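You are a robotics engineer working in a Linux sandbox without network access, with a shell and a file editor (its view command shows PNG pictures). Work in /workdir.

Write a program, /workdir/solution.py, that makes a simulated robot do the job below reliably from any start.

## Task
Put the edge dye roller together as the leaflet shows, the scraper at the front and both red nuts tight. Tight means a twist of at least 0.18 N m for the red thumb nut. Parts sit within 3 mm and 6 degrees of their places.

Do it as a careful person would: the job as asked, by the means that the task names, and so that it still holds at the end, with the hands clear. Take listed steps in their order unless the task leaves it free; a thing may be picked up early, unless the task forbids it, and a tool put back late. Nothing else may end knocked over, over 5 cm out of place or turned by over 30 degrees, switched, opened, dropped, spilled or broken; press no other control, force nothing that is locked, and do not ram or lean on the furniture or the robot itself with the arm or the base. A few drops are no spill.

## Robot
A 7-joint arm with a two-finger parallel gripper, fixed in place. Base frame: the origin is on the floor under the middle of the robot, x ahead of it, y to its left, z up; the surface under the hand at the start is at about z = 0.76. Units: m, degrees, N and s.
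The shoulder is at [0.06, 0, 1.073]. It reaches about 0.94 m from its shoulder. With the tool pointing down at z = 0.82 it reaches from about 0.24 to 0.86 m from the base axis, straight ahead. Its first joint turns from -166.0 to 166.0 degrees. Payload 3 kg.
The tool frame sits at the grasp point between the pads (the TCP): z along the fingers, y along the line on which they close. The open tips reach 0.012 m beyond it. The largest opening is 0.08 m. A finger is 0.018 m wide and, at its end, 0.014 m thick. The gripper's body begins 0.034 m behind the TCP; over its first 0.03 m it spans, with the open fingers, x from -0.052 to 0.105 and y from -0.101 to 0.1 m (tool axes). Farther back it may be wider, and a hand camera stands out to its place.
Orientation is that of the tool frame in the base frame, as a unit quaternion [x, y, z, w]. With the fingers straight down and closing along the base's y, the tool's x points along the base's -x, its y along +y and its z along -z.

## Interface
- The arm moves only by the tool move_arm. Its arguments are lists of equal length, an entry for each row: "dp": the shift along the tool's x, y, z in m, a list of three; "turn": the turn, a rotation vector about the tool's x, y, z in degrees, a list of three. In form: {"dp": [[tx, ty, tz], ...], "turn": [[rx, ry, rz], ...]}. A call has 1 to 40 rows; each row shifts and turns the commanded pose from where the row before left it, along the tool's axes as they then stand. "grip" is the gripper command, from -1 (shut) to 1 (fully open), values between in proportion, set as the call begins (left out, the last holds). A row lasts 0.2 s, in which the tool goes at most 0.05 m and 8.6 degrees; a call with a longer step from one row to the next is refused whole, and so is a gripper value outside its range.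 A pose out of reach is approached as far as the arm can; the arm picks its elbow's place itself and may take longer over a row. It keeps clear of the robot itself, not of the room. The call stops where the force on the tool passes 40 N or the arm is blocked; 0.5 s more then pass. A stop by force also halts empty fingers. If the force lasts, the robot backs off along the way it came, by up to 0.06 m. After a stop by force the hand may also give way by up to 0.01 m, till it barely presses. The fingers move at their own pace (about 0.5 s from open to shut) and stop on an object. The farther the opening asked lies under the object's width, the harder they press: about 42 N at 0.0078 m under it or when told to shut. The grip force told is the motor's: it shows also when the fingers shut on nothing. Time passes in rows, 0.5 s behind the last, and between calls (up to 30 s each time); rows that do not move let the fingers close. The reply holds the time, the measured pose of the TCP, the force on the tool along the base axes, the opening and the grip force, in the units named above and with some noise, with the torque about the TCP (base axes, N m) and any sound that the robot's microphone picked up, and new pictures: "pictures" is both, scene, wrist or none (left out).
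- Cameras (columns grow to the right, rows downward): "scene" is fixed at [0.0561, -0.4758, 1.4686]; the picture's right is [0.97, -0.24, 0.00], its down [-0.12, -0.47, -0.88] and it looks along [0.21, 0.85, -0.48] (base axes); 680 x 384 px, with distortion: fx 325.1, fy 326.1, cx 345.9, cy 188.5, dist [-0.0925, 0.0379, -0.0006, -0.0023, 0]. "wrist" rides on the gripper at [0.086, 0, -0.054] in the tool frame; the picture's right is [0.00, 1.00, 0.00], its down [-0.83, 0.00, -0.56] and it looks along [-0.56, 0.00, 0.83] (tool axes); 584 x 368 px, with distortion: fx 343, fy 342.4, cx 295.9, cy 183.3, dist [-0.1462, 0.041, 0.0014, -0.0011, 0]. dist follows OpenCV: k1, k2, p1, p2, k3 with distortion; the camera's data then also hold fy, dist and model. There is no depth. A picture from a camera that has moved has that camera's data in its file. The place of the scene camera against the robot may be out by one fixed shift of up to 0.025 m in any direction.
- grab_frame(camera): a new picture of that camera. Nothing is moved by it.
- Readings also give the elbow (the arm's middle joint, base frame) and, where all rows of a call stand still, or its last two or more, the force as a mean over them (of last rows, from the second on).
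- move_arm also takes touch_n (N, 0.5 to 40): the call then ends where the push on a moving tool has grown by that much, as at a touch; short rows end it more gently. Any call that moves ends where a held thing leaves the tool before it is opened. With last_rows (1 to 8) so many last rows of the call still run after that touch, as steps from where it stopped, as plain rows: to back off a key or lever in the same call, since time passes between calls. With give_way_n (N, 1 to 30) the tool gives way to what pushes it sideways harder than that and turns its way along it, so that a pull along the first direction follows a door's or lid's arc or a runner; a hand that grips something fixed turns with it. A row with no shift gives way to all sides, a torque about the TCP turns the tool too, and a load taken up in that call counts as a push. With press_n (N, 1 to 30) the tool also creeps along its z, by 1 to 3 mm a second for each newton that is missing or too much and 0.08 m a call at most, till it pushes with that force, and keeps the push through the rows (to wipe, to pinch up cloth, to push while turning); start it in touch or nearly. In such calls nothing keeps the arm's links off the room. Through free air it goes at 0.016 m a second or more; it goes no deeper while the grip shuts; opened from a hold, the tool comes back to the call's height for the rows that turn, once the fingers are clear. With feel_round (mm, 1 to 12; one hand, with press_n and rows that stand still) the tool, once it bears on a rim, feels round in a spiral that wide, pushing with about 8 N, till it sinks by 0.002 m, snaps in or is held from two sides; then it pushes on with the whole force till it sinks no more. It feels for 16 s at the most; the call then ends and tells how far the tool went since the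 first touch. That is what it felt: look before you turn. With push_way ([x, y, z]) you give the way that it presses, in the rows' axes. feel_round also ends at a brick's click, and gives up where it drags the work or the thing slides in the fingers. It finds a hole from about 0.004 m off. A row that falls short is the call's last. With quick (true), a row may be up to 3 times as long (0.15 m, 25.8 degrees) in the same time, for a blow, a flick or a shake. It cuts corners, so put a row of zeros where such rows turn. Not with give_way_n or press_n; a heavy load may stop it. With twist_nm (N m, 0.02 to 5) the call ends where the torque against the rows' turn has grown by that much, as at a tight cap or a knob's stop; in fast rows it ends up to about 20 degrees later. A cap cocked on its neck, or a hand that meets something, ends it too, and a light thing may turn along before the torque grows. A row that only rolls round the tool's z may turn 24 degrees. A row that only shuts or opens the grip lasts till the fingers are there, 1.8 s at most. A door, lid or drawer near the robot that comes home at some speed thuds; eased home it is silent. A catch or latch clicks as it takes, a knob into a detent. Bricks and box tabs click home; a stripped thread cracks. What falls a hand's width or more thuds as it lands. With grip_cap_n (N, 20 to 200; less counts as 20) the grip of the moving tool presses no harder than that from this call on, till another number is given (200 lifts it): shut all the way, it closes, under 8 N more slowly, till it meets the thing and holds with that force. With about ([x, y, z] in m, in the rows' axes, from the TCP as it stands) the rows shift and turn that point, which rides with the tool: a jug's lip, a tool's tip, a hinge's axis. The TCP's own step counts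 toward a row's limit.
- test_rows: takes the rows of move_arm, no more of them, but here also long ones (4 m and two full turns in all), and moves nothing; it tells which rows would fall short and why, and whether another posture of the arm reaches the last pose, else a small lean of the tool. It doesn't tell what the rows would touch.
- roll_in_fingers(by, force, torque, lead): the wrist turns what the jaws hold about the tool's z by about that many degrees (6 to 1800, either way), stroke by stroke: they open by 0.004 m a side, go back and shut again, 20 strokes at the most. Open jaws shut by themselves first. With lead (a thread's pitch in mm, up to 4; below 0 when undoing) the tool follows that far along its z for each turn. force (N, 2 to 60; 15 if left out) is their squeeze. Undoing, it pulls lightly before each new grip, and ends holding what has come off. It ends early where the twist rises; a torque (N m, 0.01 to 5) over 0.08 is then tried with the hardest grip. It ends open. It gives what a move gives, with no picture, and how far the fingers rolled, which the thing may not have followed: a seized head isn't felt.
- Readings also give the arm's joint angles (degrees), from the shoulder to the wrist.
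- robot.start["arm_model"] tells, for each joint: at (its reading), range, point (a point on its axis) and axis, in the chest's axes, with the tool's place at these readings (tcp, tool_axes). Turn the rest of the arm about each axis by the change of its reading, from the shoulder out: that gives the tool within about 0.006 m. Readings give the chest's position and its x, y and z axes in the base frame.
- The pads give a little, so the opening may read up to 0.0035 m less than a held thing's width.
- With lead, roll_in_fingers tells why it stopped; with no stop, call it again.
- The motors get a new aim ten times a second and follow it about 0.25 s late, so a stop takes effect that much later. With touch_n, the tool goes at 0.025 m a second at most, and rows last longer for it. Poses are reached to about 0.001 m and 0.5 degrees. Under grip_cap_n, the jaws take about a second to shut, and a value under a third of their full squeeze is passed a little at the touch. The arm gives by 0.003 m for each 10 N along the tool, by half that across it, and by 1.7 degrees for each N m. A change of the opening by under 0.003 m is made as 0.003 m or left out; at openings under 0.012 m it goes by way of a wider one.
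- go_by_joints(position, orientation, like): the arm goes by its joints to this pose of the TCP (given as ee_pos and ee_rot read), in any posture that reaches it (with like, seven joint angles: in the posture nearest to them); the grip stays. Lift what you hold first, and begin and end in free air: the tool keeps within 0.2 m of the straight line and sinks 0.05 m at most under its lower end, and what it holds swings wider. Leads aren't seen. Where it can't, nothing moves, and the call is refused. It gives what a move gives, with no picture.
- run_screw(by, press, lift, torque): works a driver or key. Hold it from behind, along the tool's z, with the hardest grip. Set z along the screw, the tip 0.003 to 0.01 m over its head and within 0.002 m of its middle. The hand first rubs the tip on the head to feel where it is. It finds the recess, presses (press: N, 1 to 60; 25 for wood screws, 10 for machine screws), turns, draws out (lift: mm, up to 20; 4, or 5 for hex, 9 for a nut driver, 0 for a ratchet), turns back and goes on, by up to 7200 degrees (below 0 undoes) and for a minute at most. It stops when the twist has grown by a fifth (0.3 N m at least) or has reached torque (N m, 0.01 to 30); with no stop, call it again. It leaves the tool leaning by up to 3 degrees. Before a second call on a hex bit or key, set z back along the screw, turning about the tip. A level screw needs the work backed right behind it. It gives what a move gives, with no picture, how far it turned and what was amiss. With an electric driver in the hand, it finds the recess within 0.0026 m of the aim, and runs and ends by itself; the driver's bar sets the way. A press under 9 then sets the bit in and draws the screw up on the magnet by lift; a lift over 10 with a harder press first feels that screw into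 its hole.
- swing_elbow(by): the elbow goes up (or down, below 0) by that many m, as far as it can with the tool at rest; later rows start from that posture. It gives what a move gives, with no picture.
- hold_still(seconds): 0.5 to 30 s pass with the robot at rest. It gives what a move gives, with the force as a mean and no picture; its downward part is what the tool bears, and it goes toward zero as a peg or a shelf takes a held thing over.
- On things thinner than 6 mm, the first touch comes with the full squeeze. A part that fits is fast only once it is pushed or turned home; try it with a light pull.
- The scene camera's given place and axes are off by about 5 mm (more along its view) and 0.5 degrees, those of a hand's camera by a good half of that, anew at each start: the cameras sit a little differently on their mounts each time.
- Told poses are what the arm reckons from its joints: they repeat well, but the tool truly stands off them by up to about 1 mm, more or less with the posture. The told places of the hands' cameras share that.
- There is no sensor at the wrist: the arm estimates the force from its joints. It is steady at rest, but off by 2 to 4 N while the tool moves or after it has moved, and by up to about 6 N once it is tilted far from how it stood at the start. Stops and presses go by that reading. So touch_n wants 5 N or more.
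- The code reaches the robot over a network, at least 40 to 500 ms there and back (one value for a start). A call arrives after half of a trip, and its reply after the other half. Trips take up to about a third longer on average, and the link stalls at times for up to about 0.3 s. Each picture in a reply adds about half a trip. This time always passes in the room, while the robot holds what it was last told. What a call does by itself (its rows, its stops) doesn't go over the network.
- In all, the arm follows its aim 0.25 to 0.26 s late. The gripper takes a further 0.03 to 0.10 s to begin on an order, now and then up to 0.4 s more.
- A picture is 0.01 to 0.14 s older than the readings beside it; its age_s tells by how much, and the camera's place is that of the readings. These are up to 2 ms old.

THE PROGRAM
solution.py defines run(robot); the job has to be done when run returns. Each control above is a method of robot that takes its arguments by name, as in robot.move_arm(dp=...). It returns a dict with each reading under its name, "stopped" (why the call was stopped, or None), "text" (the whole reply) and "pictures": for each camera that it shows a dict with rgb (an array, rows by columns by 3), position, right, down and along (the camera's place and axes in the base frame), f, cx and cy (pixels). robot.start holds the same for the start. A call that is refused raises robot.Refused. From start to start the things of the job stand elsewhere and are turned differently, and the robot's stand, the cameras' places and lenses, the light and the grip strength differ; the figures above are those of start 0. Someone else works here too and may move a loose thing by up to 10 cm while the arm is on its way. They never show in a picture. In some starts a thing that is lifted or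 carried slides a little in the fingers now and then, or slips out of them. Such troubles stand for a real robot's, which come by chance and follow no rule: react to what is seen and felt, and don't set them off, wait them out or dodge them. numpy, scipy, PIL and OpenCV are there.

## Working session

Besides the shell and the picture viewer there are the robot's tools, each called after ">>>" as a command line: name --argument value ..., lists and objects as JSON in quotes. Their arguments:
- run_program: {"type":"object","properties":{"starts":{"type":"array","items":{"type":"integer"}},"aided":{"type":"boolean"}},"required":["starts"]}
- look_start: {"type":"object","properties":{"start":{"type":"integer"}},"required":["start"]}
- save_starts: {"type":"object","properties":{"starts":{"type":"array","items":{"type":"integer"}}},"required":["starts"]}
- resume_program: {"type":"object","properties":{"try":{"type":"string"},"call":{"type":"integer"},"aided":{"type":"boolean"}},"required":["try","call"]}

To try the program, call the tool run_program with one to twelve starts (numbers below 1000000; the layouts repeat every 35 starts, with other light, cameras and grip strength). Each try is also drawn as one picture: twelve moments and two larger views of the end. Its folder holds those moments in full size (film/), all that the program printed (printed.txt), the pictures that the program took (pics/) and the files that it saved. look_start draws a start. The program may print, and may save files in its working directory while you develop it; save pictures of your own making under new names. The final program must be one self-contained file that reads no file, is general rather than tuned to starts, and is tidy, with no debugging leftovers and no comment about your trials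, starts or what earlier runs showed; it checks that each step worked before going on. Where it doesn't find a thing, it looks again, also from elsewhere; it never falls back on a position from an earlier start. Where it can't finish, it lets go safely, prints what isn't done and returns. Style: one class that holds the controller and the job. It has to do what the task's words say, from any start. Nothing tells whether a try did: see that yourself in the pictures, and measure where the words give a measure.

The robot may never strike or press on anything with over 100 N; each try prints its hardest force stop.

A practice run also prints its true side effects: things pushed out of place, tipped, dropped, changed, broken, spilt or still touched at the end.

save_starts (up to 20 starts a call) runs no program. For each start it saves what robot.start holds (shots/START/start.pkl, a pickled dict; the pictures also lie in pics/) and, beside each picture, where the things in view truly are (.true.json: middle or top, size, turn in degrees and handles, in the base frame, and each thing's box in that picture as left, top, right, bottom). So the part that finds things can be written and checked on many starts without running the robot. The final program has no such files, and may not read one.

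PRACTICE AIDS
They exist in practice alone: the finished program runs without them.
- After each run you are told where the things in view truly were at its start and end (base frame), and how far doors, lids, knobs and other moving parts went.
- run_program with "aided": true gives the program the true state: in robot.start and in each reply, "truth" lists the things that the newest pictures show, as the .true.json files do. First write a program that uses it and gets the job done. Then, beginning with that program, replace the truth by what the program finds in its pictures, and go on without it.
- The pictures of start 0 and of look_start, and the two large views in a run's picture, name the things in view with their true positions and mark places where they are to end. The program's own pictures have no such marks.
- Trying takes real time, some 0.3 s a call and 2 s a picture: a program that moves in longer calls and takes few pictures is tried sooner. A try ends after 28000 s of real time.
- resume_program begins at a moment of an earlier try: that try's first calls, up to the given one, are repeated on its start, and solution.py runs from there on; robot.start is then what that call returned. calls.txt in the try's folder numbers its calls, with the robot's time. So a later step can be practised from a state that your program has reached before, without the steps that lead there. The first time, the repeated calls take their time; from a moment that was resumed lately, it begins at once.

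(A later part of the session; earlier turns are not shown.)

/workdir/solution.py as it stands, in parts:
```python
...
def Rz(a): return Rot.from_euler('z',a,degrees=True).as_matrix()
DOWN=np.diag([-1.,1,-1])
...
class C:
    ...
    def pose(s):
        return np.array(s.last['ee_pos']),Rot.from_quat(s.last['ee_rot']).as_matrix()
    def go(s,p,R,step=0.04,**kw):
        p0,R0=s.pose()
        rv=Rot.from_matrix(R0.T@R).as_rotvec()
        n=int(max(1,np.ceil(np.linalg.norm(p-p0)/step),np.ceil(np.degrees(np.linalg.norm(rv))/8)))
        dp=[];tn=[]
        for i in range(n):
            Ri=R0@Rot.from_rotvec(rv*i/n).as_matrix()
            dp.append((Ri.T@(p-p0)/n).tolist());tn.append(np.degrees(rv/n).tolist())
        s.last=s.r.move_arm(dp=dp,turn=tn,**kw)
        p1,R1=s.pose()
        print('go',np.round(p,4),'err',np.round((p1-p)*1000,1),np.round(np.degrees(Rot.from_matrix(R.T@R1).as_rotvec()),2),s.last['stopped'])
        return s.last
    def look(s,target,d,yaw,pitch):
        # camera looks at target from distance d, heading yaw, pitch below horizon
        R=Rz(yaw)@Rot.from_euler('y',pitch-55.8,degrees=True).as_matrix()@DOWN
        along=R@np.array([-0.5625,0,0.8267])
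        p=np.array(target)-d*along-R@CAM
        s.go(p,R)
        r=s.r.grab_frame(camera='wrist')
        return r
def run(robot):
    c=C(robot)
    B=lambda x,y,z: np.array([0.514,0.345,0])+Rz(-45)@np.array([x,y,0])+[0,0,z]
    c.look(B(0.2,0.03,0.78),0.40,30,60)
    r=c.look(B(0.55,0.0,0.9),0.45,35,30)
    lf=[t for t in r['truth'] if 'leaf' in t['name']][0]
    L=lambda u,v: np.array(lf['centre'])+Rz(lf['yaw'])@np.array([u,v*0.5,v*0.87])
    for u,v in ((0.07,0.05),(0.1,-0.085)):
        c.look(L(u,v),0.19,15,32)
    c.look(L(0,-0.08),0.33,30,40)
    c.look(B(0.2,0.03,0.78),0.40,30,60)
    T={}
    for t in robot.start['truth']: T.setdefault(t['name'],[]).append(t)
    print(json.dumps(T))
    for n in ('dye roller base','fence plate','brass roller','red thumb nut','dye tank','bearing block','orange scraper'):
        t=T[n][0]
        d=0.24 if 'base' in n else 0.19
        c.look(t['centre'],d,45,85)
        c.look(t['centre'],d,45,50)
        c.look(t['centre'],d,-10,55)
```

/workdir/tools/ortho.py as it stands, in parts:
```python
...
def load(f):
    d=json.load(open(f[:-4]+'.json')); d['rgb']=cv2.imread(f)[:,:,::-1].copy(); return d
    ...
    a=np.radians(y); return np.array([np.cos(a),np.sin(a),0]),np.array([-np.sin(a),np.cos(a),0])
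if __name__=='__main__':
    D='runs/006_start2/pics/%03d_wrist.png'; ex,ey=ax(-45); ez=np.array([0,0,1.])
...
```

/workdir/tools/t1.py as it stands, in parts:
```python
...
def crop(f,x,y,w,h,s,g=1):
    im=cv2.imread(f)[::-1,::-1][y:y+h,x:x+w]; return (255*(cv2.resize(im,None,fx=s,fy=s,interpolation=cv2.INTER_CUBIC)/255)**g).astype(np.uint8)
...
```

View /workdir/view/a.png

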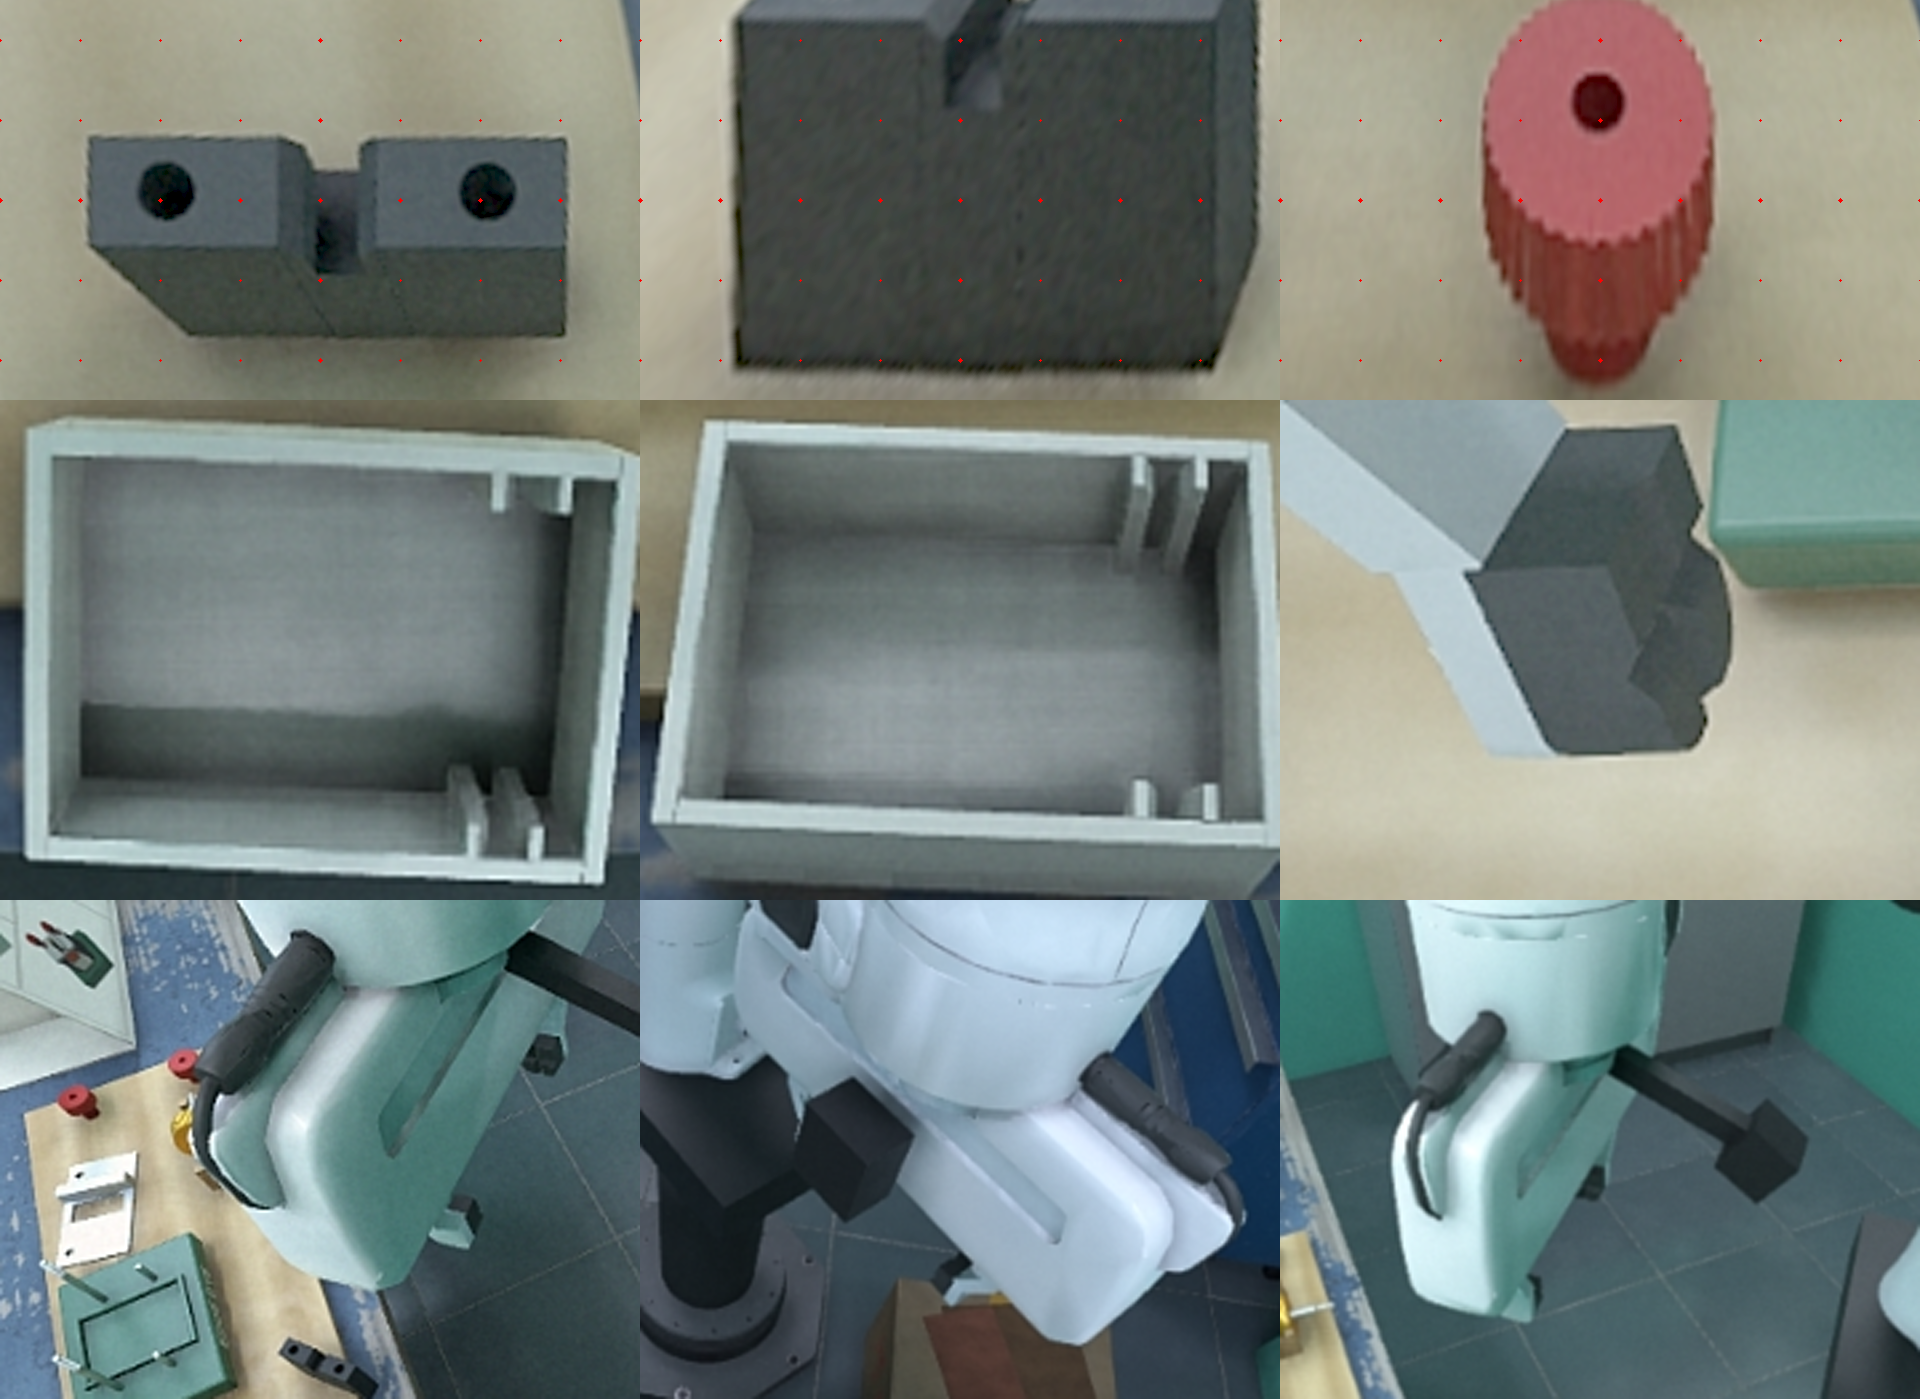

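```bash
cd /workdir && python3 - <<'E'
s=open('solution.py').read()
s=s[:s.index('def run(robot)')]+'''def run(robot):
    np.set_printoptions(suppress=True,precision=2,linewidth=200)
    c=C(robot)
    P=np.array([0.55,0.35,0.95]); R=Rz(45)@DOWN
    def st(tag):
        p,Q=c.pose(); print(tag,c.last['t'],(p-P)*1000,np.degrees(Rot.from_matrix(R.T@Q).as_rotvec()),c.last['wrist_force'],c.last['torque'],c.last['stopped'])
    c.go(P,R); st('arrive')
    for i in range(2):
        c.last=robot.hold_still(seconds=0.5); st('hold')
    for i in range(2):
        c.last=robot.move_arm(dp=[[0,0,0]],turn=[[0,0,0]]); st('zero')
    for d in (0.3,0.3,0.3,0.3,-0.3,-0.3,-0.3,-0.3,1,-1):
        c.last=robot.move_arm(dp=[(R.T@[d/1000,0,0]).tolist()],turn=[[0,0,0]]); st('x%+.1f'%d)
    for d in (.3,.3,-.6):
        c.last=robot.move_arm(dp=[[0,0,0]],turn=[[d,0,0]]); st('rx%+.1f'%d)
    for i in range(3):
        c.last=robot.move_arm(dp=[[0,0,0.002]]*10,turn=[[0,0,0]]*10); st('down20')
    for i in range(2):
        c.last=robot.move_arm(dp=[[0,0,-0.03]],turn=[[0,0,0]]); st('up30')
    print(robot.test_rows(dp=[[-0.5,0,0]],turn=[[0,0,0]]))
    T={}
    for t in robot.start['truth']: T.setdefault(t['name'],[]).append(t)
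    for n,views in (('dye roller base',((45,88,.22),(100,60,.22),(-20,60,.22),(200,70,.22),(45,45,.22))),('dye tank',((45,88,.14),(-19+90,60,.15),(-19,60,.15),(161,65,.15))),('bearing block',((-22,50,.15),(68,60,.15),(120,60,.15))),('red thumb nut',((20,40,.14),(60,85,.13)))):
        t=T[n][-1]
        for y,p,d in views:
            if y>150: c.look(np.array(t['centre'])+[0,0,.05],d,120,p)
            c.look(np.array(t['centre'])+[0,0,.05],d,y,p)
            r=c.look(t['centre'],d,y,p)
            c.last=robot.move_arm(dp=[[0,0,0]],turn=[[0,0,0]],pictures='wrist')
            p_,Q=c.pose(); w=c.last['pictures']['wrist']
            print('CAM',Q.T@(w['position']-p_)*1000,Q.T@w['along']*100,Q.T@w['right']*100,(r['pictures']['wrist']['position']-w['position'])*1000)
            c.go(p_+[0,0,.05],Q)
        c.look(np.array(t['centre'])+[0,0,.08],.2,90,70)
'''
s=s.replace("        print('go',","        if s.last['stopped']: print('go',")
open('solution.py','w').write(s)
E
```

```text
(no output)
```

>>> run_program --starts '[0]' --aided true

```text
start 0: the program ran to its end; ended at 131 s after 120 calls; force stops 0; side effects: none; picture: runs/007_start0/film.png
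truly, at the start (base frame, m): dye tank middle [0.36, 0.613, 0.784], turned -19.0 degrees; orange scraper middle [0.323, 0.521, 0.788], turned -45.0 degrees; bearing block middle [0.264, 0.52, 0.791], turned -121.0 degrees; bearing block middle [0.366, 0.455, 0.791], turned 68.0 degrees; brass roller middle [0.631, 0.221, 0.794], turned -45.0 degrees; fence plate middle [0.705, 0.295, 0.777], turned -45.0 degrees; red thumb nut middle [0.702, 0.158, 0.781], turned -121.0 degrees; red thumb nut middle [0.776, 0.217, 0.781], turned -45.0 degrees; dye roller board middle [0.549, 0.38, 0.778], turned -45.0 degrees; dye roller base middle [0.571, 0.401, 0.81], turned -45.0 degrees
truly, at the end (base frame, m): dye tank middle [0.36, 0.613, 0.784], turned -19.0 degrees; orange scraper middle [0.323, 0.521, 0.788], turned -45.0 degrees; bearing block middle [0.366, 0.455, 0.791], turned 68.0 degrees; brass roller middle [0.631, 0.221, 0.794], turned -45.0 degrees; fence plate middle [0.705, 0.295, 0.777], turned -45.0 degrees; red thumb nut middle [0.702, 0.158, 0.781], turned -121.0 degrees; red thumb nut middle [0.776, 0.217, 0.781], turned -45.0 degrees; dye roller leaflet middle [0.997, 0.015, 0.893], turned -54.0 degrees; dye roller base middle [0.571, 0.401, 0.81], turned -45.0 degrees; dye roller board middle [0.549, 0.38, 0.778], turned -45.0 degrees; cobbler's hammer middle [0.882, 0.443, 0.774], turned -84.0 degrees; leather offcut middle [1.068, 0.458, 0.761], its own corners [[1.07, 0.512, 0.761], [1.044, 0.41, 0.761], [1.066, 0.405, 0.761], [1.091, 0.506, 0.761]], 100% lying open
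4, 0.06, 0.044], 'yaw': -121.0, 'tilt': 0, 'foot_top_z': [0.769, 0.813]}, {'name': 'bearing block', 'centre': [0.366, 0.455, 0.791], 'size': [0.014, 0.06, 0.044], 'yaw': 68.0, 'tilt': 0, 'foot_top_z': [0.769, 0.813]}, {'name': 'brass roller', 'centre': [0.631, 0.221, 0.794], 'size': [0.1, 0.044, 0.044], 'yaw': -45.0, 'tilt': 0, 'foot_top_z': [0.772, 0.816]}, {'name': 'fence plate', 'centre': [0.705, 0.295, 0.777], 'size': [0.11, 0.06, 0.016], 'yaw': -45.0, 'tilt': 0, 'foot_top_z': [0.769, 0.785]}, {'name': 'red thumb nut', 'centre': [0.702, 0.158, 0.781], 'size': [0.028, 0.028, 0.025], 'yaw': -121.0, 'tilt': 0, 'foot_top_z': [0.769, 0.794]}, {'name': 'red thumb nut', 'centre': [0.776, 0.217, 0.781], 'size': [0.028, 0.028, 0.025], 'yaw': -45.0, 'tilt': 0, 'foot_top_z': [0.769, 0.794]}, {'name': 'dye roller base', 'centre': [0.571, 0.401, 0.81], 'size': [0.15, 0.11, 0.082], 'yaw': -45.0, 'tilt': 0, 'foot_top_z': [0.769, 0.851]}, {'name': 'dye roller board', 'centre': [0.549, 0.38, 0.778], 'size': [0.62, 0.21, 0.037], 'yaw': -45.0, 'tilt': 0, 'foot_top_z': [0.76, 0.797]}, {'name': "cobbler's hammer", 'centre': [0.882, 0.443, 0.774], 'size': [0.229, 0.142, 0.035], 'yaw': -84.0, 'tilt': 2, 'foot_top_z': [0.753, 0.795]}], 'pictures': {}}
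CAM [ 86.03   0.33 -55.28] [-56.28   0.    82.66] [ -0.02 100.    -0.02] [ 0.  -0.1 -0.2]
CAM [ 85.7   -0.56 -55.45] [-56.26  -0.03  82.67] [  0.1  100.01   0.1 ] [0.1 0.1 0. ]
CAM [ 86.27   0.51 -55.01] [-56.28   0.    82.67] [  0.08 100.     0.05] [ 0.1  0.1 -0.1]
CAM [ 86.97  -0.71 -55.  ] [-56.21  -0.01  82.71] [  0.04 100.     0.04] [-0.2  0.2  0. ]
CAM [ 85.73   0.32 -54.87] [-56.38   0.07  82.59] [  0.08 100.    -0.04] [ 0.1 -0.1 -0.1]
CAM [ 86.     0.36 -55.37] [-56.19  -0.06  82.71] [  0.12 100.     0.17] [ 0.  -0.1  0. ]
CAM [ 85.64  -0.2  -54.82] [-56.32   0.08  82.63] [  0.19 100.     0.04] [-0.1  0.  -0.1]
CAM [ 86.27   0.32 -55.05] [-56.26   0.09  82.67] [  0.02 100.    -0.11] [ 0.   0.  -0.1]
CAM [ 86.41  -0.97 -55.04] [-56.24  -0.04  82.68] [  0.17 100.01   0.17] [0.  0.1 0.1]
CAM [ 86.43   0.87 -54.86] [-56.32   0.08  82.62] [  0.06 100.    -0.06] [ 0.   0.  -0.2]
CAM [ 85.45   0.2  -55.09] [-56.24  -0.05  82.7 ] [-0.04 99.99  0.03] [-0.2  0.  -0.4]
CAM [ 85.58  -0.86 -54.77] [-56.26  -0.05  82.68] [  0.09 100.     0.12] [ 0.   0.  -0.1]
CAM [ 85.64   0.51 -54.86] [-56.28   0.08  82.66] [  0.1  100.    -0.04] [0.1 0.  0. ]
CAM [ 85.9    0.14 -55.33] [-56.23   0.05  82.7 ] [  0.   100.    -0.05] [ 0.   0.  -0.2]
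```

```bash
cd /workdir; cat $(ls -d runs/*|tail -1)/printed.txt
```

```text
arrive 2.0 [ 1.1  0.2 -0.3] [-0.18  0.42 -0.03] [1.1, -0.2, 0.1] [-0.03, 0.12, -0.16] None
hold 3.1 [ 0.2  0.1 -0.3] [-0.13  0.32  0.23] [1.6, -0.1, -0.3] [-0.05, 0.17, -0.12] None
hold 4.3 [ 0.2  0.1 -0.4] [-0.13  0.32  0.23] [1.5, -0.1, -0.2] [-0.04, 0.18, -0.14] None
zero 5.1 [ 0.2  0.1 -0.4] [-0.13  0.32  0.23] [1.6, -0.1, -0.2] [-0.05, 0.17, -0.13] None
zero 6.0 [ 0.2  0.1 -0.4] [-0.13  0.32  0.23] [1.6, -0.2, -0.2] [-0.04, 0.18, -0.12] None
x+0.3 6.8 [ 0.2  0.1 -0.4] [-0.13  0.32  0.23] [1.6, -0.2, -0.2] [-0.05, 0.17, -0.13] None
x+0.3 7.7 [ 0.2  0.1 -0.4] [-0.13  0.32  0.23] [1.6, -0.1, -0.2] [-0.04, 0.17, -0.14] None
x+0.3 8.5 [ 1.2 -0.2 -0.3] [-0.13  0.32  0.23] [1.7, -1.8, -0.9] [0.15, 0.15, -0.22] None
x+0.3 9.3 [ 1.1 -0.1 -0.3] [-0.13  0.32  0.23] [1.7, -1.7, -0.8] [0.16, 0.15, -0.22] None
x-0.3 10.2 [ 1.1 -0.1 -0.3] [-0.13  0.32  0.23] [1.7, -1.8, -0.8] [0.14, 0.16, -0.25] None
x-0.3 11.0 [ 1.1 -0.1 -0.3] [-0.13  0.32  0.23] [1.7, -1.8, -0.9] [0.16, 0.15, -0.23] None
x-0.3 11.9 [ 0.4  0.3 -0.3] [-0.13  0.32  0.23] [2.3, -0.3, -0.4] [0.01, 0.2, -0.17] None
x-0.3 12.7 [ 0.4  0.3 -0.4] [-0.13  0.32  0.23] [2.4, -0.3, -0.4] [0.02, 0.2, -0.16] None
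x+1.0 13.6 [ 1.4  0.  -0.3] [-0.13  0.32  0.23] [1.0, 0.0, -0.8] [-0.01, 0.07, -0.16] None
x-1.0 14.4 [ 0.3  0.3 -0.4] [-0.13  0.32  0.23] [0.6, -0.2, 0.0] [0.1, 0.06, -0.14] None
rx+0.3 15.3 [ 0.3  0.3 -0.4] [ 0.26 -0.02  0.23] [2.1, -0.4, 0.0] [0.09, 0.24, -0.09] None
rx+0.3 16.1 [ 0.2  0.3 -0.4] [ 0.26 -0.02  0.23] [2.2, -0.5, 0.0] [0.1, 0.23, -0.1] None
rx-0.6 17.0 [ 0.2  0.3 -0.4] [ 0.26 -0.02  0.23] [2.1, -0.5, 0.0] [0.09, 0.24, -0.09] None
down20 19.6 [  0.    0.3 -20.6] [0.32 0.13 0.23] [0.8, 0.2, 0.1] [-0.06, 0.12, -0.01] None
down20 22.3 [  0.3   0.  -40. ] [ 0.26 -0.02  0.23] [0.1, -0.4, -0.5] [-0.02, 0.07, 0.0] None
down20 24.9 [  0.3   0.3 -59.6] [ 0.26 -0.02  0.23] [0.9, -0.5, 0.0] [-0.06, -0.03, -0.01] None
up30 25.9 [  0.3   0.3 -30. ] [ 0.04 -0.11  0.23] [1.9, -1.1, 0.8] [0.02, 0.24, -0.1] None
up30 26.7 [-0.7 -0.3 -0.6] [-0.11 -0.04  0.33] [-0.2, 0.8, -0.9] [0.0, 0.02, 0.06] None
{'stopped': None, 'text': 'would fall short: row 1 (row 1: the arm is stretched; short by 0.298 m and 0.0 degrees; no clear posture reaches the last pose from here)', 'would fall short': 'row 1 (row 1: the arm is stretched; short by 0.298 m and 0.0 degrees; no clear posture reaches the last pose from here)', 'truth': [{'name': 'dye tank', 'centre': [0.36, 0.613, 0.784], 'size': [0.056, 0.076, 0.03], 'yaw': -19.0, 'tilt': 0, 'foot_top_z': [0.769, 0.799]}, {'name': 'orange scraper', 'centre': [0.323, 0.521, 0.788], 'size': [0.048, 0.003, 0.038], 'yaw': -45.0, 'tilt': 0, 'foot_top_z': [0.769, 0.807]}, {'name': 'bearing block', 'centre': [0.264, 0.52, 0.791], 'size': [0.014, 0.06, 0.044], 'yaw': -121.0, 'tilt': 0, 'foot_top_z': [0.769, 0.813]}, {'name': 'bearing block', 'centre': [0.366, 0.455, 0.791], 'size': [0.014, 0.06, 0.044], 'yaw': 68.0, 'tilt': 0, 'foot_top_z': [0.769, 0.813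]}, {'name': 'brass roller', 'centre': [0.631, 0.221, 0.794], 'size': [0.1, 0.044, 0.044], 'yaw': -45.0, 'tilt': 0, 'foot_top_z': [0.772, 0.816]}, {'name': 'fence plate', 'centre': [0.705, 0.295, 0.777], 'size': [0.11, 0.06, 0.016], 'yaw': -45.0, 'tilt': 0, 'foot_top_z': [0.769, 0.785]}, {'name': 'red thumb nut', 'centre': [0.702, 0.158, 0.781], 'size': [0.028, 0.028, 0.025], 'yaw': -121.0, 'tilt': 0, 'foot_top_z': [0.769, 0.794]}, {'name': 'red thumb nut', 'centre': [0.776, 0.217, 0.781], 'size': [0.028, 0.028, 0.025], 'yaw': -45.0, 'tilt': 0, 'foot_top_z': [0.769, 0.794]}, {'name': 'dye roller base', 'centre': [0.571, 0.401, 0.81], 'size': [0.15, 0.11, 0.082], 'yaw': -45.0, 'tilt': 0, 'foot_top_z': [0.769, 0.851]}, {'name': 'dye roller board', 'centre': [0.549, 0.38, 0.778], 'size': [0.62, 0.21, 0.037], 'yaw': -45.0, 'tilt': 0, 'foot_top_z': [0.76, 0.797]}, {'name': "cobbler's hammer", 'centre': [0.882, 0.443, 0.774], 'size': [0.229, 0.142, 0.035], 'yaw': -84.0, 'tilt': 2, 'foot_top_z': [0.753, 0.795]}], 'pictures': {}}
CAM [ 86.03   0.33 -55.28] [-56.28   0.    82.66] [ -0.02 100.    -0.02] [ 0.  -0.1 -0.2]
CAM [ 85.7   -0.56 -55.45] [-56.26  -0.03  82.67] [  0.1  100.01   0.1 ] [0.1 0.1 0. ]
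CAM [ 86.27   0.51 -55.01] [-56.28   0.    82.67] [  0.08 100.     0.05] [ 0.1  0.1 -0.1]
CAM [ 86.97  -0.71 -55.  ] [-56.21  -0.01  82.71] [  0.04 100.     0.04] [-0.2  0.2  0. ]
CAM [ 85.73   0.32 -54.87] [-56.38   0.07  82.59] [  0.08 100.    -0.04] [ 0.1 -0.1 -0.1]
CAM [ 86.     0.36 -55.37] [-56.19  -0.06  82.71] [  0.12 100.     0.17] [ 0.  -0.1  0. ]
CAM [ 85.64  -0.2  -54.82] [-56.32   0.08  82.63] [  0.19 100.     0.04] [-0.1  0.  -0.1]
CAM [ 86.27   0.32 -55.05] [-56.26   0.09  82.67] [  0.02 100.    -0.11] [ 0.   0.  -0.1]
CAM [ 86.41  -0.97 -55.04] [-56.24  -0.04  82.68] [  0.17 100.01   0.17] [0.  0.1 0.1]
CAM [ 86.43   0.87 -54.86] [-56.32   0.08  82.62] [  0.06 100.    -0.06] [ 0.   0.  -0.2]
CAM [ 85.45   0.2  -55.09] [-56.24  -0.05  82.7 ] [-0.04 99.99  0.03] [-0.2  0.  -0.4]
CAM [ 85.58  -0.86 -54.77] [-56.26  -0.05  82.68] [  0.09 100.     0.12] [ 0.   0.  -0.1]
CAM [ 85.64   0.51 -54.86] [-56.28   0.08  82.66] [  0.1  100.    -0.04] [0.1 0.  0. ]
CAM [ 85.9    0.14 -55.33] [-56.23   0.05  82.7 ] [  0.   100.    -0.05] [ 0.   0.  -0.2]
```

```bash
cd /workdir
mkdir -p src && cat > src/a_geometry.py <<'E'
from itertools import product
from types import SimpleNamespace as Record

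import cv2
import numpy as np
from scipy.spatial.transform import Rotation

X, Y, Z = np.eye(3)


# ---------------------------------------------------------------- poses

def shift(x=0.0, y=0.0, z=0.0):
    pose = np.eye(4)
    pose[:3, 3] = x, y, z
    return pose


def spin(axis, degrees):
    pose = np.eye(4)
    pose[:3, :3] = Rotation.from_rotvec(np.radians(degrees) * np.asarray(axis, float)).as_matrix()
    return pose


def spin_about(point, axis, degrees):
    return shift(*point) @ spin(axis, degrees) @ shift(*-np.asarray(point, float))


def inverse(pose):
    back = np.eye(4)
    back[:3, :3] = pose[:3, :3].T
    back[:3, 3] = -pose[:3, :3].T @ pose[:3, 3]
    return back


def place(pose, points):
    return np.asarray(points, float) @ pose[:3, :3].T + pose[:3, 3]


def unit(vector):
    return vector / np.maximum(np.linalg.norm(vector, axis=-1, keepdims=True), 1e-9)


def turn_of(matrix):
    """The rotation vector, in degrees."""
    return np.degrees(Rotation.from_matrix(matrix[:3, :3]).as_rotvec())


def offset(first, second):
    """Shift and turn that lead from one pose to another, along the outer axes."""
    return np.r_[second[:3, 3] - first[:3, 3], turn_of(second[:3, :3] @ first[:3, :3].T)]


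def nudged(pose, step):
    """The pose after a shift and a turn about its origin, along the outer axes."""
    new = spin(step[3:], 1.0) @ pose
    new[:3, 3] = pose[:3, 3] + step[:3]
    return new


def angle_between(a, b):
    return np.degrees(np.arccos(np.clip(unit(a) @ unit(b), -1, 1)))


def wrap(degrees):
    return (degrees + 180.0) % 360.0 - 180.0


# ---------------------------------------------------------------- shapes

def box(x0, x1, y0, y1, z0, z1):
    """A solid as one row: middle, half sizes, and which axes are round."""
    low, high = np.array([x0, y0, z0], float), np.array([x1, y1, z1], float)
    return np.r_[(low + high) / 2, abs(high - low) / 2, 0, 0, 0]


def post(x, y, radius, z0, z1):
    return np.array([x, y, (z0 + z1) / 2, radius, radius, abs(z1 - z0) / 2, 1, 1, 0])


def axle(radius, x0, x1):
    return np.array([(x0 + x1) / 2, 0, 0, abs(x1 - x0) / 2, radius, radius, 0, 1, 1])


def distance(solids, points):
    """Signed distance from each point to the nearest solid."""
    if not len(solids):
        return np.full(len(points), 1e6)
    half, bent = solids[:, 3:6], solids[:, 6:]
    away = abs(points[:, None] - solids[:, :3])
    radial = np.sqrt((away * away * bent).sum(2, keepdims=True))
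    gap = np.where(bent > 0, radial, away) - half
    outside = np.sqrt((np.maximum(gap, 0) ** 2 * (1 - bent / 2)).sum(2))
    return (outside + np.minimum(gap.max(2), 0)).min(1)


def blocked(solids, points, eye, grow):
    """Whether a solid, grown by so much, lies between each point and the eye."""
    half, bent = solids[:, 3:6] + grow, solids[:, 6:]
    start = points[:, None] - solids[:, :3]
    ray = (eye - points)[:, None]
    ray = np.where(abs(ray) < 1e-6, 1e-6, ray)
    one, two = (-half - start) / ray, (half - start) / ray
    enter, leave = np.minimum(one, two).max(2), np.maximum(one, two).min(2)
    a = np.maximum((ray * ray * bent).sum(2), 1e-9)
    b = (ray * start * bent).sum(2)
    c = (start * start * bent).sum(2) - (half * bent).max(1) ** 2
    square = b * b - a * c
    root = np.sqrt(np.maximum(square, 0))
    is_round = bent.any(1)
    enter = np.where(is_round, np.maximum(enter, (-b - root) / a), enter)
    leave = np.where(is_round, np.minimum(leave, (-b + root) / a), leave)
    return ((np.maximum(enter, 0) < np.minimum(leave, 1)) & (~is_round | (square > 0))).any(1)


def spread(half, step):
    count = max(1, int(round(2 * half / step)))
    return (np.arange(count) + 0.5) / count * 2 - 1


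def rims(solid, step):
    """Points along the edges of one solid: place, direction and the two faces' normals."""
    middle, half, bent = solid[:3], solid[3:6], solid[6:]
    rows = []
    for k in range(3):
        along, u, v = np.roll(np.eye(3), -k, axis=0)
        if not bent.any():
            for i, j, s in product((-1, 1), (-1, 1), spread(half[k], step)):
                rows.append([middle + half * (s * along + i * u + j * v), along, i * u, j * v])
        elif not bent[k]:
            for i, s in product((-1, 1), np.pi * spread(max(np.pi * (half @ u), 6 * step), step)):
                out = np.cos(s) * u + np.sin(s) * v
                rows.append([middle + half * (i * along + out), np.cross(along, out), i * along, out])
    return rows


def skin(solid, step):
    """Points all over the surface of one solid."""
    middle, half, bent = solid[:3], solid[3:6], solid[6:]
    grid = np.array(list(product(*[np.linspace(-1, 1, int(np.ceil(2 * h / step)) + 1) for h in half])))
    grid = grid[abs(grid).max(1) > 0.999]
    if bent.any():
        scale = abs(grid * bent).max(1) / np.maximum(np.linalg.norm(grid * bent, axis=1), 1e-9)
        grid = np.where(bent > 0, grid * scale[:, None], grid)
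    return middle + half * grid


def shape(solids, holes=(), blunt=(), step=2.0):
    """A body made of solids, with its sharp edges (none inside the blunt zones) and its skin."""
    solids, holes, blunt = (np.reshape(s, (-1, 9)) for s in (solids, holes, blunt))
    rows = np.array([row for solid in [*solids, *holes] for row in rims(solid, step)])
    filled = 0
    for i, j in product((-0.2, 0.2), repeat=2):
        probe = rows[:, 0] + i * rows[:, 2] + j * rows[:, 3]
        filled = filled + ((distance(solids, probe) < 0) & (distance(holes, probe) > 0))
    rows = rows[(filled % 2 == 1) & (distance(blunt, rows[:, 0]) > 0)]
    rows = rows[np.sort(np.unique(np.round(rows[:, 0], 1), axis=0, return_index=True)[1])]
    points = np.vstack([skin(solid, 2 * step) for solid in solids])
    points = points[distance(solids, points) > -0.1]
    middle = (points.min(0) + points.max(0)) / 2
    return Record(solids=solids, blunt=blunt, edges=rows[:, 0], ways=rows[:, 1], skin=points, step=step,
                  middle=middle, radius=np.linalg.norm(points - middle, axis=1).max())


def outline(form, eye):
    """The edges of a shape together with the flanks of its round solids, as seen from the eye."""
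    points, ways = [form.edges], [form.ways]
    for solid in form.solids[form.solids[:, 6:].any(1)]:
        middle, half, bent = solid[:3], solid[3:6], solid[6:]
        along, radius, toward = 1 - bent, (half * bent).max(), (eye - middle) * bent
        if np.linalg.norm(toward) > 1.5 * radius:
            cos = radius / np.linalg.norm(toward)
            run = spread(half @ along, form.step)[:, None] * half * along
            for side in (-1, 1):
                out = cos * unit(toward) + side * np.sqrt(1 - cos * cos) * np.cross(along, unit(toward))
                flank = middle + radius * out + run
                flank = flank[distance(form.blunt, flank) > 0]
                points.append(flank)
                ways.append(np.tile(along, (len(flank), 1)))
    return np.vstack(points), np.vstack(ways)


E
cat > src/c_vision.py <<'E'
# ---------------------------------------------------------------- pictures

def make_view(picture, hand=()):
    """A picture freed of its lens distortion, with its camera's pose and the hand that shows in it."""
    rows, columns = picture["rgb"].shape[:2]
    focus, margin = picture["f"], np.array([40, 24])
    centre = np.array([picture["cx"], picture["cy"]])
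    lens = np.array([[focus, 0, centre[0]], [0, picture.get("fy", focus), centre[1]], [0, 0, 1]])
    plain = np.array([[focus, 0, centre[0] + margin[0]], [0, focus, centre[1] + margin[1]], [0, 0, 1]])
    size = (int(columns + 2 * margin[0]), int(rows + 2 * margin[1]))
    u, v = cv2.initUndistortRectifyMap(lens, np.array(picture.get("dist", np.zeros(5)), float), None,
                                       plain, size, cv2.CV_32FC1)
    rgb = cv2.remap(picture["rgb"].astype(np.float32), u, v, cv2.INTER_CUBIC, borderMode=cv2.BORDER_REPLICATE)
    rgb = np.clip(rgb, 0, 255)
    told = shift(*1000 * np.asarray(picture["position"]))
    told[:3, :3] = Rotation.from_matrix(np.c_[picture["right"], picture["down"], picture["along"]]).as_matrix()
    valid = (u > 3) & (u < columns - 4) & (v > 3) & (v < rows - 4)
    return Record(rgb=rgb, tone=cv2.GaussianBlur(16 * np.sqrt(rgb + 8), (0, 0), 0.6), focus=focus,
                  valid=valid.astype(np.float32), centre=centre + margin, told=told, pose=told, hand=hand)


def project(view, points):
    local = (points - view.pose[:3, 3]) @ view.pose[:3, :3]
    return view.centre + view.focus * local[..., :2] / np.maximum(local[..., 2:], 1.0)


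def sample(image, pixels):
    """The image at pixels of any array shape; zero outside it."""
    flat = np.clip(pixels.reshape(-1, 2), -9, 9999).astype(np.float32)
    padded = np.vstack([flat, np.zeros((1024 - len(flat) % 1024, 2), np.float32)]).reshape(-1, 1024, 2)
    values = cv2.remap(image, padded, None, cv2.INTER_LINEAR)
    return values.reshape(-1, *image.shape[2:])[:len(flat)].reshape(*pixels.shape[:-1], *image.shape[2:])


def in_sight(view, points, bodies):
    """Which of the points lie in the picture with no body and no finger before them."""
    seen = sample(view.valid, project(view, points)) > 0.99
    eye = view.pose[:3, 3]
    for body, grow in [(b, -0.25) for b in bodies] + [(b, 1.0) for b in view.hand]:
        back = inverse(body.pose)
        local, local_eye = place(back, points), place(back, eye)
        ray, to_middle = local_eye - local, body.form.middle - local
        share = np.clip((to_middle * ray).sum(1) / (ray * ray).sum(1), 0, 1)
        near = seen & (np.linalg.norm(to_middle - share[:, None] * ray, axis=1) < body.form.radius + 2)
        if near.any():
            seen[near] = ~blocked(body.form.solids, local[near], local_eye, grow)
    return seen


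def visible_edges(view, body, others):
    points, ways = outline(body.form, place(inverse(body.pose), view.pose[:3, 3]))
    world = place(body.pose, points)
    across = np.linalg.norm(np.cross(unit(world - view.pose[:3, 3]), ways @ body.pose[:3, :3].T), axis=1)
    seen = in_sight(view, world, [body, *others]) & (across > 0.25)
    return points[seen], ways[seen]


def match_edges(view, body, others, reach):
    """For each visible edge point, the steps in the picture within so many pixels across that edge."""
    points, ways = visible_edges(view, body, others)
    pixels = project(view, place(body.pose, points))
    along = unit(project(view, place(body.pose, points + 0.5 * ways)) - pixels)
    normals = along[:, ::-1] * (-1, 1)
    steps = np.arange(-reach - 1.5, reach + 1.6, 0.5)
    grid = pixels[:, None] + steps[:, None] * normals[:, None]
    lanes = [sample(view.tone, grid + side * along[:, None]) for side in (-1.2, 0, 1.2)]
    profile = sum(lanes) / 3
    slope = np.linalg.norm(profile[:, 2:] - profile[:, :-2], axis=2)
    askew = np.linalg.norm(lanes[2] - lanes[0], axis=2)[:, 2:-2] / 2.4
    before, peak, after = slope[:, :-2], slope[:, 1:-1], slope[:, 2:]
    where = steps[2:-2] + 0.25 * (before - after) / np.minimum(before - 2 * peak + after, -1e-6)
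    strength = np.clip(peak - 1.5 * askew - 2.0, 0, None) * ((peak >= before) & (peak > after))
    best = np.argsort(-strength, axis=1)[:, :5]
    strength = np.take_along_axis(strength, best, 1)
    return Record(view=view, body=body, points=points, normals=normals, weights=strength / (strength + 8),
                  lines=(pixels * normals).sum(1)[:, None] + np.take_along_axis(where, best, 1))


def edge_errors(match, blur):
    """How far each edge point is from its likely step, the trust in that, and the pull of a shift on it."""
    view = match.view
    world = place(match.body.pose, match.points)
    pixels = project(view, world)
    gaps = match.lines - (pixels * match.normals).sum(1)[:, None]
    odds = match.weights * np.exp(-0.5 * np.minimum((gaps / blur) ** 2, 60))
    total = odds.sum(1) + 1e-12
    depth = (world - view.pose[:3, 3]) @ view.pose[:3, 2]
    pull = np.c_[view.focus * match.normals, -((pixels - view.centre) * match.normals).sum(1)]
    return (odds * gaps).sum(1) / total, total / (total + 0.2), pull / depth[:, None] @ view.pose[:3, :3].T, world


def prior(pose, sigmas, axes=np.eye(3)):
    """A belief that a body is near a pose: three shifts and three turns along the given axes."""
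    both = np.kron(np.eye(2), axes[:3, :3])
    return pose, both @ np.diag(1 / np.square(sigmas)) @ both.T


def fit(beliefs, views, others=(), reaches=(6, 3, 2), mount=None):
    """Move the bodies, and the camera on its mount if one is given, till their edges lie on the pictures'."""
    bodies = [body for body, _ in beliefs]
    size = 6 * len(bodies) + 6
    for reach in reaches:
        matches = [(k, match_edges(view, body, [b for b in [*bodies, *others] if b is not body], reach))
                   for view in views for k, body in enumerate(bodies)]
        for blur in np.geomspace(0.6 * reach, max(0.22 * reach, 0.5), 5):
            normal, right = np.zeros((size, size)), np.zeros(size)
            for k, match in matches:
                error, trust, pull, world = edge_errors(match, blur)
                rows = np.zeros((len(error), size))
                lever = np.radians(np.cross(world - match.body.pose[:3, 3], pull))
                rows[:, 6 * k:6 * k + 6] = np.c_[pull, lever]
                if mount is not None:
                    camera, axes = match.view.pose, match.view.told[:3, :3]
                    rows[:, -6:] = -np.c_[pull @ axes, np.radians(np.cross(world - camera[:3, 3], pull)) @ axes]
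                weighted = rows.T * trust / (1.0 + blur * blur)
                normal += weighted @ rows
                right += weighted @ error
            blocks = [(belief, body.pose) for body, belief in beliefs]
            blocks.append((prior(np.eye(4), (3, 3, 3, 0.4, 0.4, 0.4)), np.eye(4) if mount is None else mount))
            for k, ((expected, firmness), pose) in enumerate(blocks):
                normal[6 * k:6 * k + 6, 6 * k:6 * k + 6] += firmness
                right[6 * k:6 * k + 6] += firmness @ offset(pose, expected)
            step = np.linalg.solve(normal, right).reshape(-1, 6)
            for body, change in zip(bodies, step):
                body.pose = nudged(body.pose, change)
            if mount is not None:
                mount = nudged(mount, step[-1])
                for view in views:
                    view.pose = view.told @ mount
    return mount


def edge_share(body, views, others=(), blur=0.8):
    """How well the pictures bear out the body's visible edges (0 to 1), and how many points were seen."""
    trust = np.concatenate([edge_errors(match_edges(view, body, others, 2), blur)[1] for view in views])
    return trust.sum() / (len(trust) + 5), len(trust)


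E
cat > src/b_parts.py <<'E'
# ---------------------------------------------------------------- the kit (mm)

SIDES = (-1, 1)
BASE = shape([box(-75, 75, -55, 55, 0, 16), box(-33, 33, -43, -39, 16, 20), box(-33, 33, 39, 43, 16, 20),
              box(-33, -29, -39, 39, 16, 20), box(29, 33, -39, 39, 16, 20),
              *[post(42 * s, 20, 3, 16, 82) for s in SIDES], *[post(42 * s, -20, 3, 16, 36) for s in SIDES]], step=3)
TANK = shape([box(-28, 28, -38, 38, 0, 3), *[box(25 * s, 28 * s, -38, 38, 3, 30) for s in SIDES],
              *[box(-25, 25, 35 * s, 38 * s, 3, 30) for s in SIDES],
              *[box(20 * s, 25 * s, y - 1, y + 1, 3, 30) for s in SIDES for y in (-30, -22)]])
SCRAPER = shape([box(-24, 24, -1.5, 1.5, 0, 38)])
BLOCK = shape([box(-7, 7, -30, 30, 0, 32), *[box(-7, 7, 3.5 * s, 30 * s, 32, 44) for s in SIDES]],
              holes=[post(0, 20 * s, 3.5, 0, 44) for s in SIDES], blunt=[box(-8, 8, -6, 6, 40, 45)])
ROLLER = shape([axle(22, -8, 8), axle(5, -34, 34), axle(3, -50, 50)])
PLATE = shape([box(-55, -10, -30, 30, 0, 3), box(10, 55, -30, 30, 0, 3),
               *[box(-10, 10, 23 * s, 30 * s, 0, 3) for s in SIDES], box(12, 23, -30, 30, 3, 16)],
              holes=[post(42 * s, 20, 3.75, 0, 3) for s in SIDES])
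NUT = shape([post(0, 0, 14, 13, 25), post(0, 0, 7, 0, 13)], holes=[post(0, 0, 3, 0, 25)], step=1.5)


def hand_at(tool, width):
    """The fingers and the palm as a body."""
    gap = width / 2
    solids = [box(-9, 9, s * gap, s * (gap + 14), -9, 12) for s in SIDES]
    solids += [box(-11, 11, s * (gap + 4), s * (gap + 27), -34, -9) for s in SIDES]
    return Record(pose=tool, form=Record(solids=np.array(solids), middle=np.zeros(3), radius=gap + 45))


E
cat > tools/dev.py <<'E'
import sys,json,glob,pickle,os
sys.path.insert(0,'/workdir')
src=''.join(open(f).read() for f in sorted(glob.glob('/workdir/src/*.py')))
exec(compile(src,'all','exec'))
np.set_printoptions(suppress=True,precision=2,linewidth=200)
def loadpic(f):
    d=json.load(open(f[:-4]+'.json')); d['rgb']=cv2.imread(f)[:,:,::-1].copy(); return d
CAM0=shift(86,0,-55); CAM0[:3,:3]=np.c_[[0,1,0],[-.8267,0,-.5626],[-.5626,0,.8267]]
def loadview(f,width=80):
    v=make_view(loadpic(f)); v.name=f
    if 'wrist' in f: v.hand=[hand_at(v.told@inverse(CAM0),width)]
    return v
def overlay(v,bodies,others=(),s=2,crop=None):
    im=cv2.resize(v.rgb[:,:,::-1],None,fx=s,fy=s,interpolation=cv2.INTER_CUBIC); im=(255*(np.clip(im,0,255)/255)**.8).astype(np.uint8).copy()
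    for b in bodies:
        m=match_edges(v,b,[o for o in [*bodies,*others] if o is not b],2); e,t,_,w=edge_errors(m,.8)
        for p,tt in zip(project(v,w),t):
            cv2.circle(im,tuple(int(x) for x in np.round(((p+.5)*s-.5)*8)),6,(0,255,0) if tt>.4 else (0,0,255),-1,cv2.LINE_AA,3)
    if crop is not None:
        c=project(v,crop[0]); im=cv2.getRectSubPix(im,crop[1],tuple(float(x) for x in c*s))
    return im[::-1,::-1].copy()
def grid(L,cols):
    L=list(L)
    while len(L)%cols: L.append(L[0]*0)
    return np.vstack([np.hstack(L[i:i+cols]) for i in range(0,len(L),cols)])
E
cat > tools/bundle.py <<'E'
import sys; sys.path.insert(0,'tools')
from dev import *
def T(x,y,z,yaw): return shift(x,y,z)@spin(Z,yaw)
def scene0():
    return dict(base=Record(form=BASE,pose=T(570.5,401,769,-45)),tank=Record(form=TANK,pose=T(360,613,769,-19)),scr=Record(form=SCRAPER,pose=T(323,521,769,-45)),
      b1=Record(form=BLOCK,pose=T(264,520,769,-121)),b2=Record(form=BLOCK,pose=T(366,455,769,68)),rol=Record(form=ROLLER,pose=T(631,221,794,-45)),pl=Record(form=PLATE,pose=T(705,295,769,-45)),
      n1=Record(form=NUT,pose=T(702,158,769,0)),n2=Record(form=NUT,pose=T(776,217,769,0)))
def scene2():
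    return dict(base=Record(form=BASE,pose=T(535,366,769,-45)),tank=Record(form=TANK,pose=shift(438,263,783)@spin(Z,-45)@spin(X,17)@spin(Z,87)@shift(0,0,-15)),scr=Record(form=SCRAPER,pose=T(288,486,769,-45)),
      b1=Record(form=BLOCK,pose=T(305,566,769,-28)),b2=Record(form=BLOCK,pose=T(334,442,769,124)),rol=Record(form=ROLLER,pose=T(595,186,794,-45)),pl=Record(form=PLATE,pose=T(670,260,769,-45)),
      n1=Record(form=NUT,pose=T(671,135,769,0)),n2=Record(form=NUT,pose=T(740,182,769,0)))
def solve(S,files):
    V=[loadview(f) for f in files]
    P0={k:b.pose for k,b in S.items()}
    m=fit([(b,prior(b.pose,[1,1,1,1,1,1])) for b in S.values()],V,reaches=(12,8,5,3,2),mount=np.eye(4))
    print('mount',offset(np.eye(4),m))
    for k,b in S.items(): print(k,offset(P0[k],b.pose),np.round(edge_share(b,V,[o for o in S.values() if o is not b]),2))
    return V,m
if __name__=='__main__':
    S=scene2(); V,m=solve(S,sorted(glob.glob('runs/006_start2/pics/*wrist.png'))[7:])
    L=[]
    for i,k in ((1,'base'),(5,'pl'),(8,'rol'),(10,'n1'),(13,'tank'),(20,'b2')):
        L.append(overlay(V[i],list(S.values()),s=2.6,crop=(place(S[k].pose,S[k].form.middle),(640,560))))
    cv2.imwrite('view/a.png',grid(L,3))
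    S=scene0(); V,m=solve(S,sorted(glob.glob('runs/007_start0/pics/*wrist.png'))[3::3])
E
time python3 tools/bundle.py; ls runs/007_start0/pics/*wrist.png | wc -l
```

```text
mount [ 1.39  1.11  3.18 -0.08 -0.09 -0.02]
base [-0.67  0.34  4.95 -0.74  0.5  -0.03] [   0.56 5313.  ]
tank [-0.45  0.57  0.64 -0.19 -0.11  0.48] [   0.61 2882.  ]
scr [-0.66  0.74  0.82  0.37 -0.39  0.02] [  0.53 761.  ]
b1 [-0.08  0.39  0.69 -0.13 -0.15  0.32] [   0.71 1168.  ]
b2 [-0.2   0.47  0.85 -0.24 -0.01 -0.29] [   0.72 1472.  ]
rol [-0.28  0.11  0.82  1.82 -2.09 -0.12] [   0.56 2344.  ]
pl [-0.86  0.34  1.46  0.26 -0.13  0.09] [   0.7 5666. ]
n1 [-0.91  1.02  1.19  0.24  0.71  1.09] [   0.68 1073.  ]
n2 [-0.58  0.53  1.25 -0.08  0.75 -0.12] [   0.69 1214.  ]
mount [-2.83 -2.12  3.12  0.03  0.22 -0.05]
base [ 0.5   0.62  4.18 -0.42  0.57  0.06] [   0.56 4253.  ]
tank [0.2  0.92 1.33 0.42 0.15 0.38] [   0.58 3437.  ]
scr [-0.5  -0.17  1.38 -1.45  1.64 -0.21] [  0.48 937.  ]
b1 [-0.23  0.34  1.11 -0.09  0.46 -0.28] [  0.61 841.  ]
b2 [ 0.47  1.16  0.88 -0.09  0.18 -0.51] [   0.68 1302.  ]
rol [ 0.24  0.21  0.74 -0.26 -0.28  0.08] [  0.58 840.  ]
pl [ 0.72  0.68  1.3   0.51 -0.04  0.2 ] [   0.65 3184.  ]
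n1 [0.56 0.28 1.4  0.07 0.36 0.  ] [  0.64 142.  ]
n2 [ 0.22  0.82  0.62 -0.24  0.35 -0.  ] [  0.68 392.  ]
49
real	0m6.263s
user	0m8.131s
sys	0m0.491s
```

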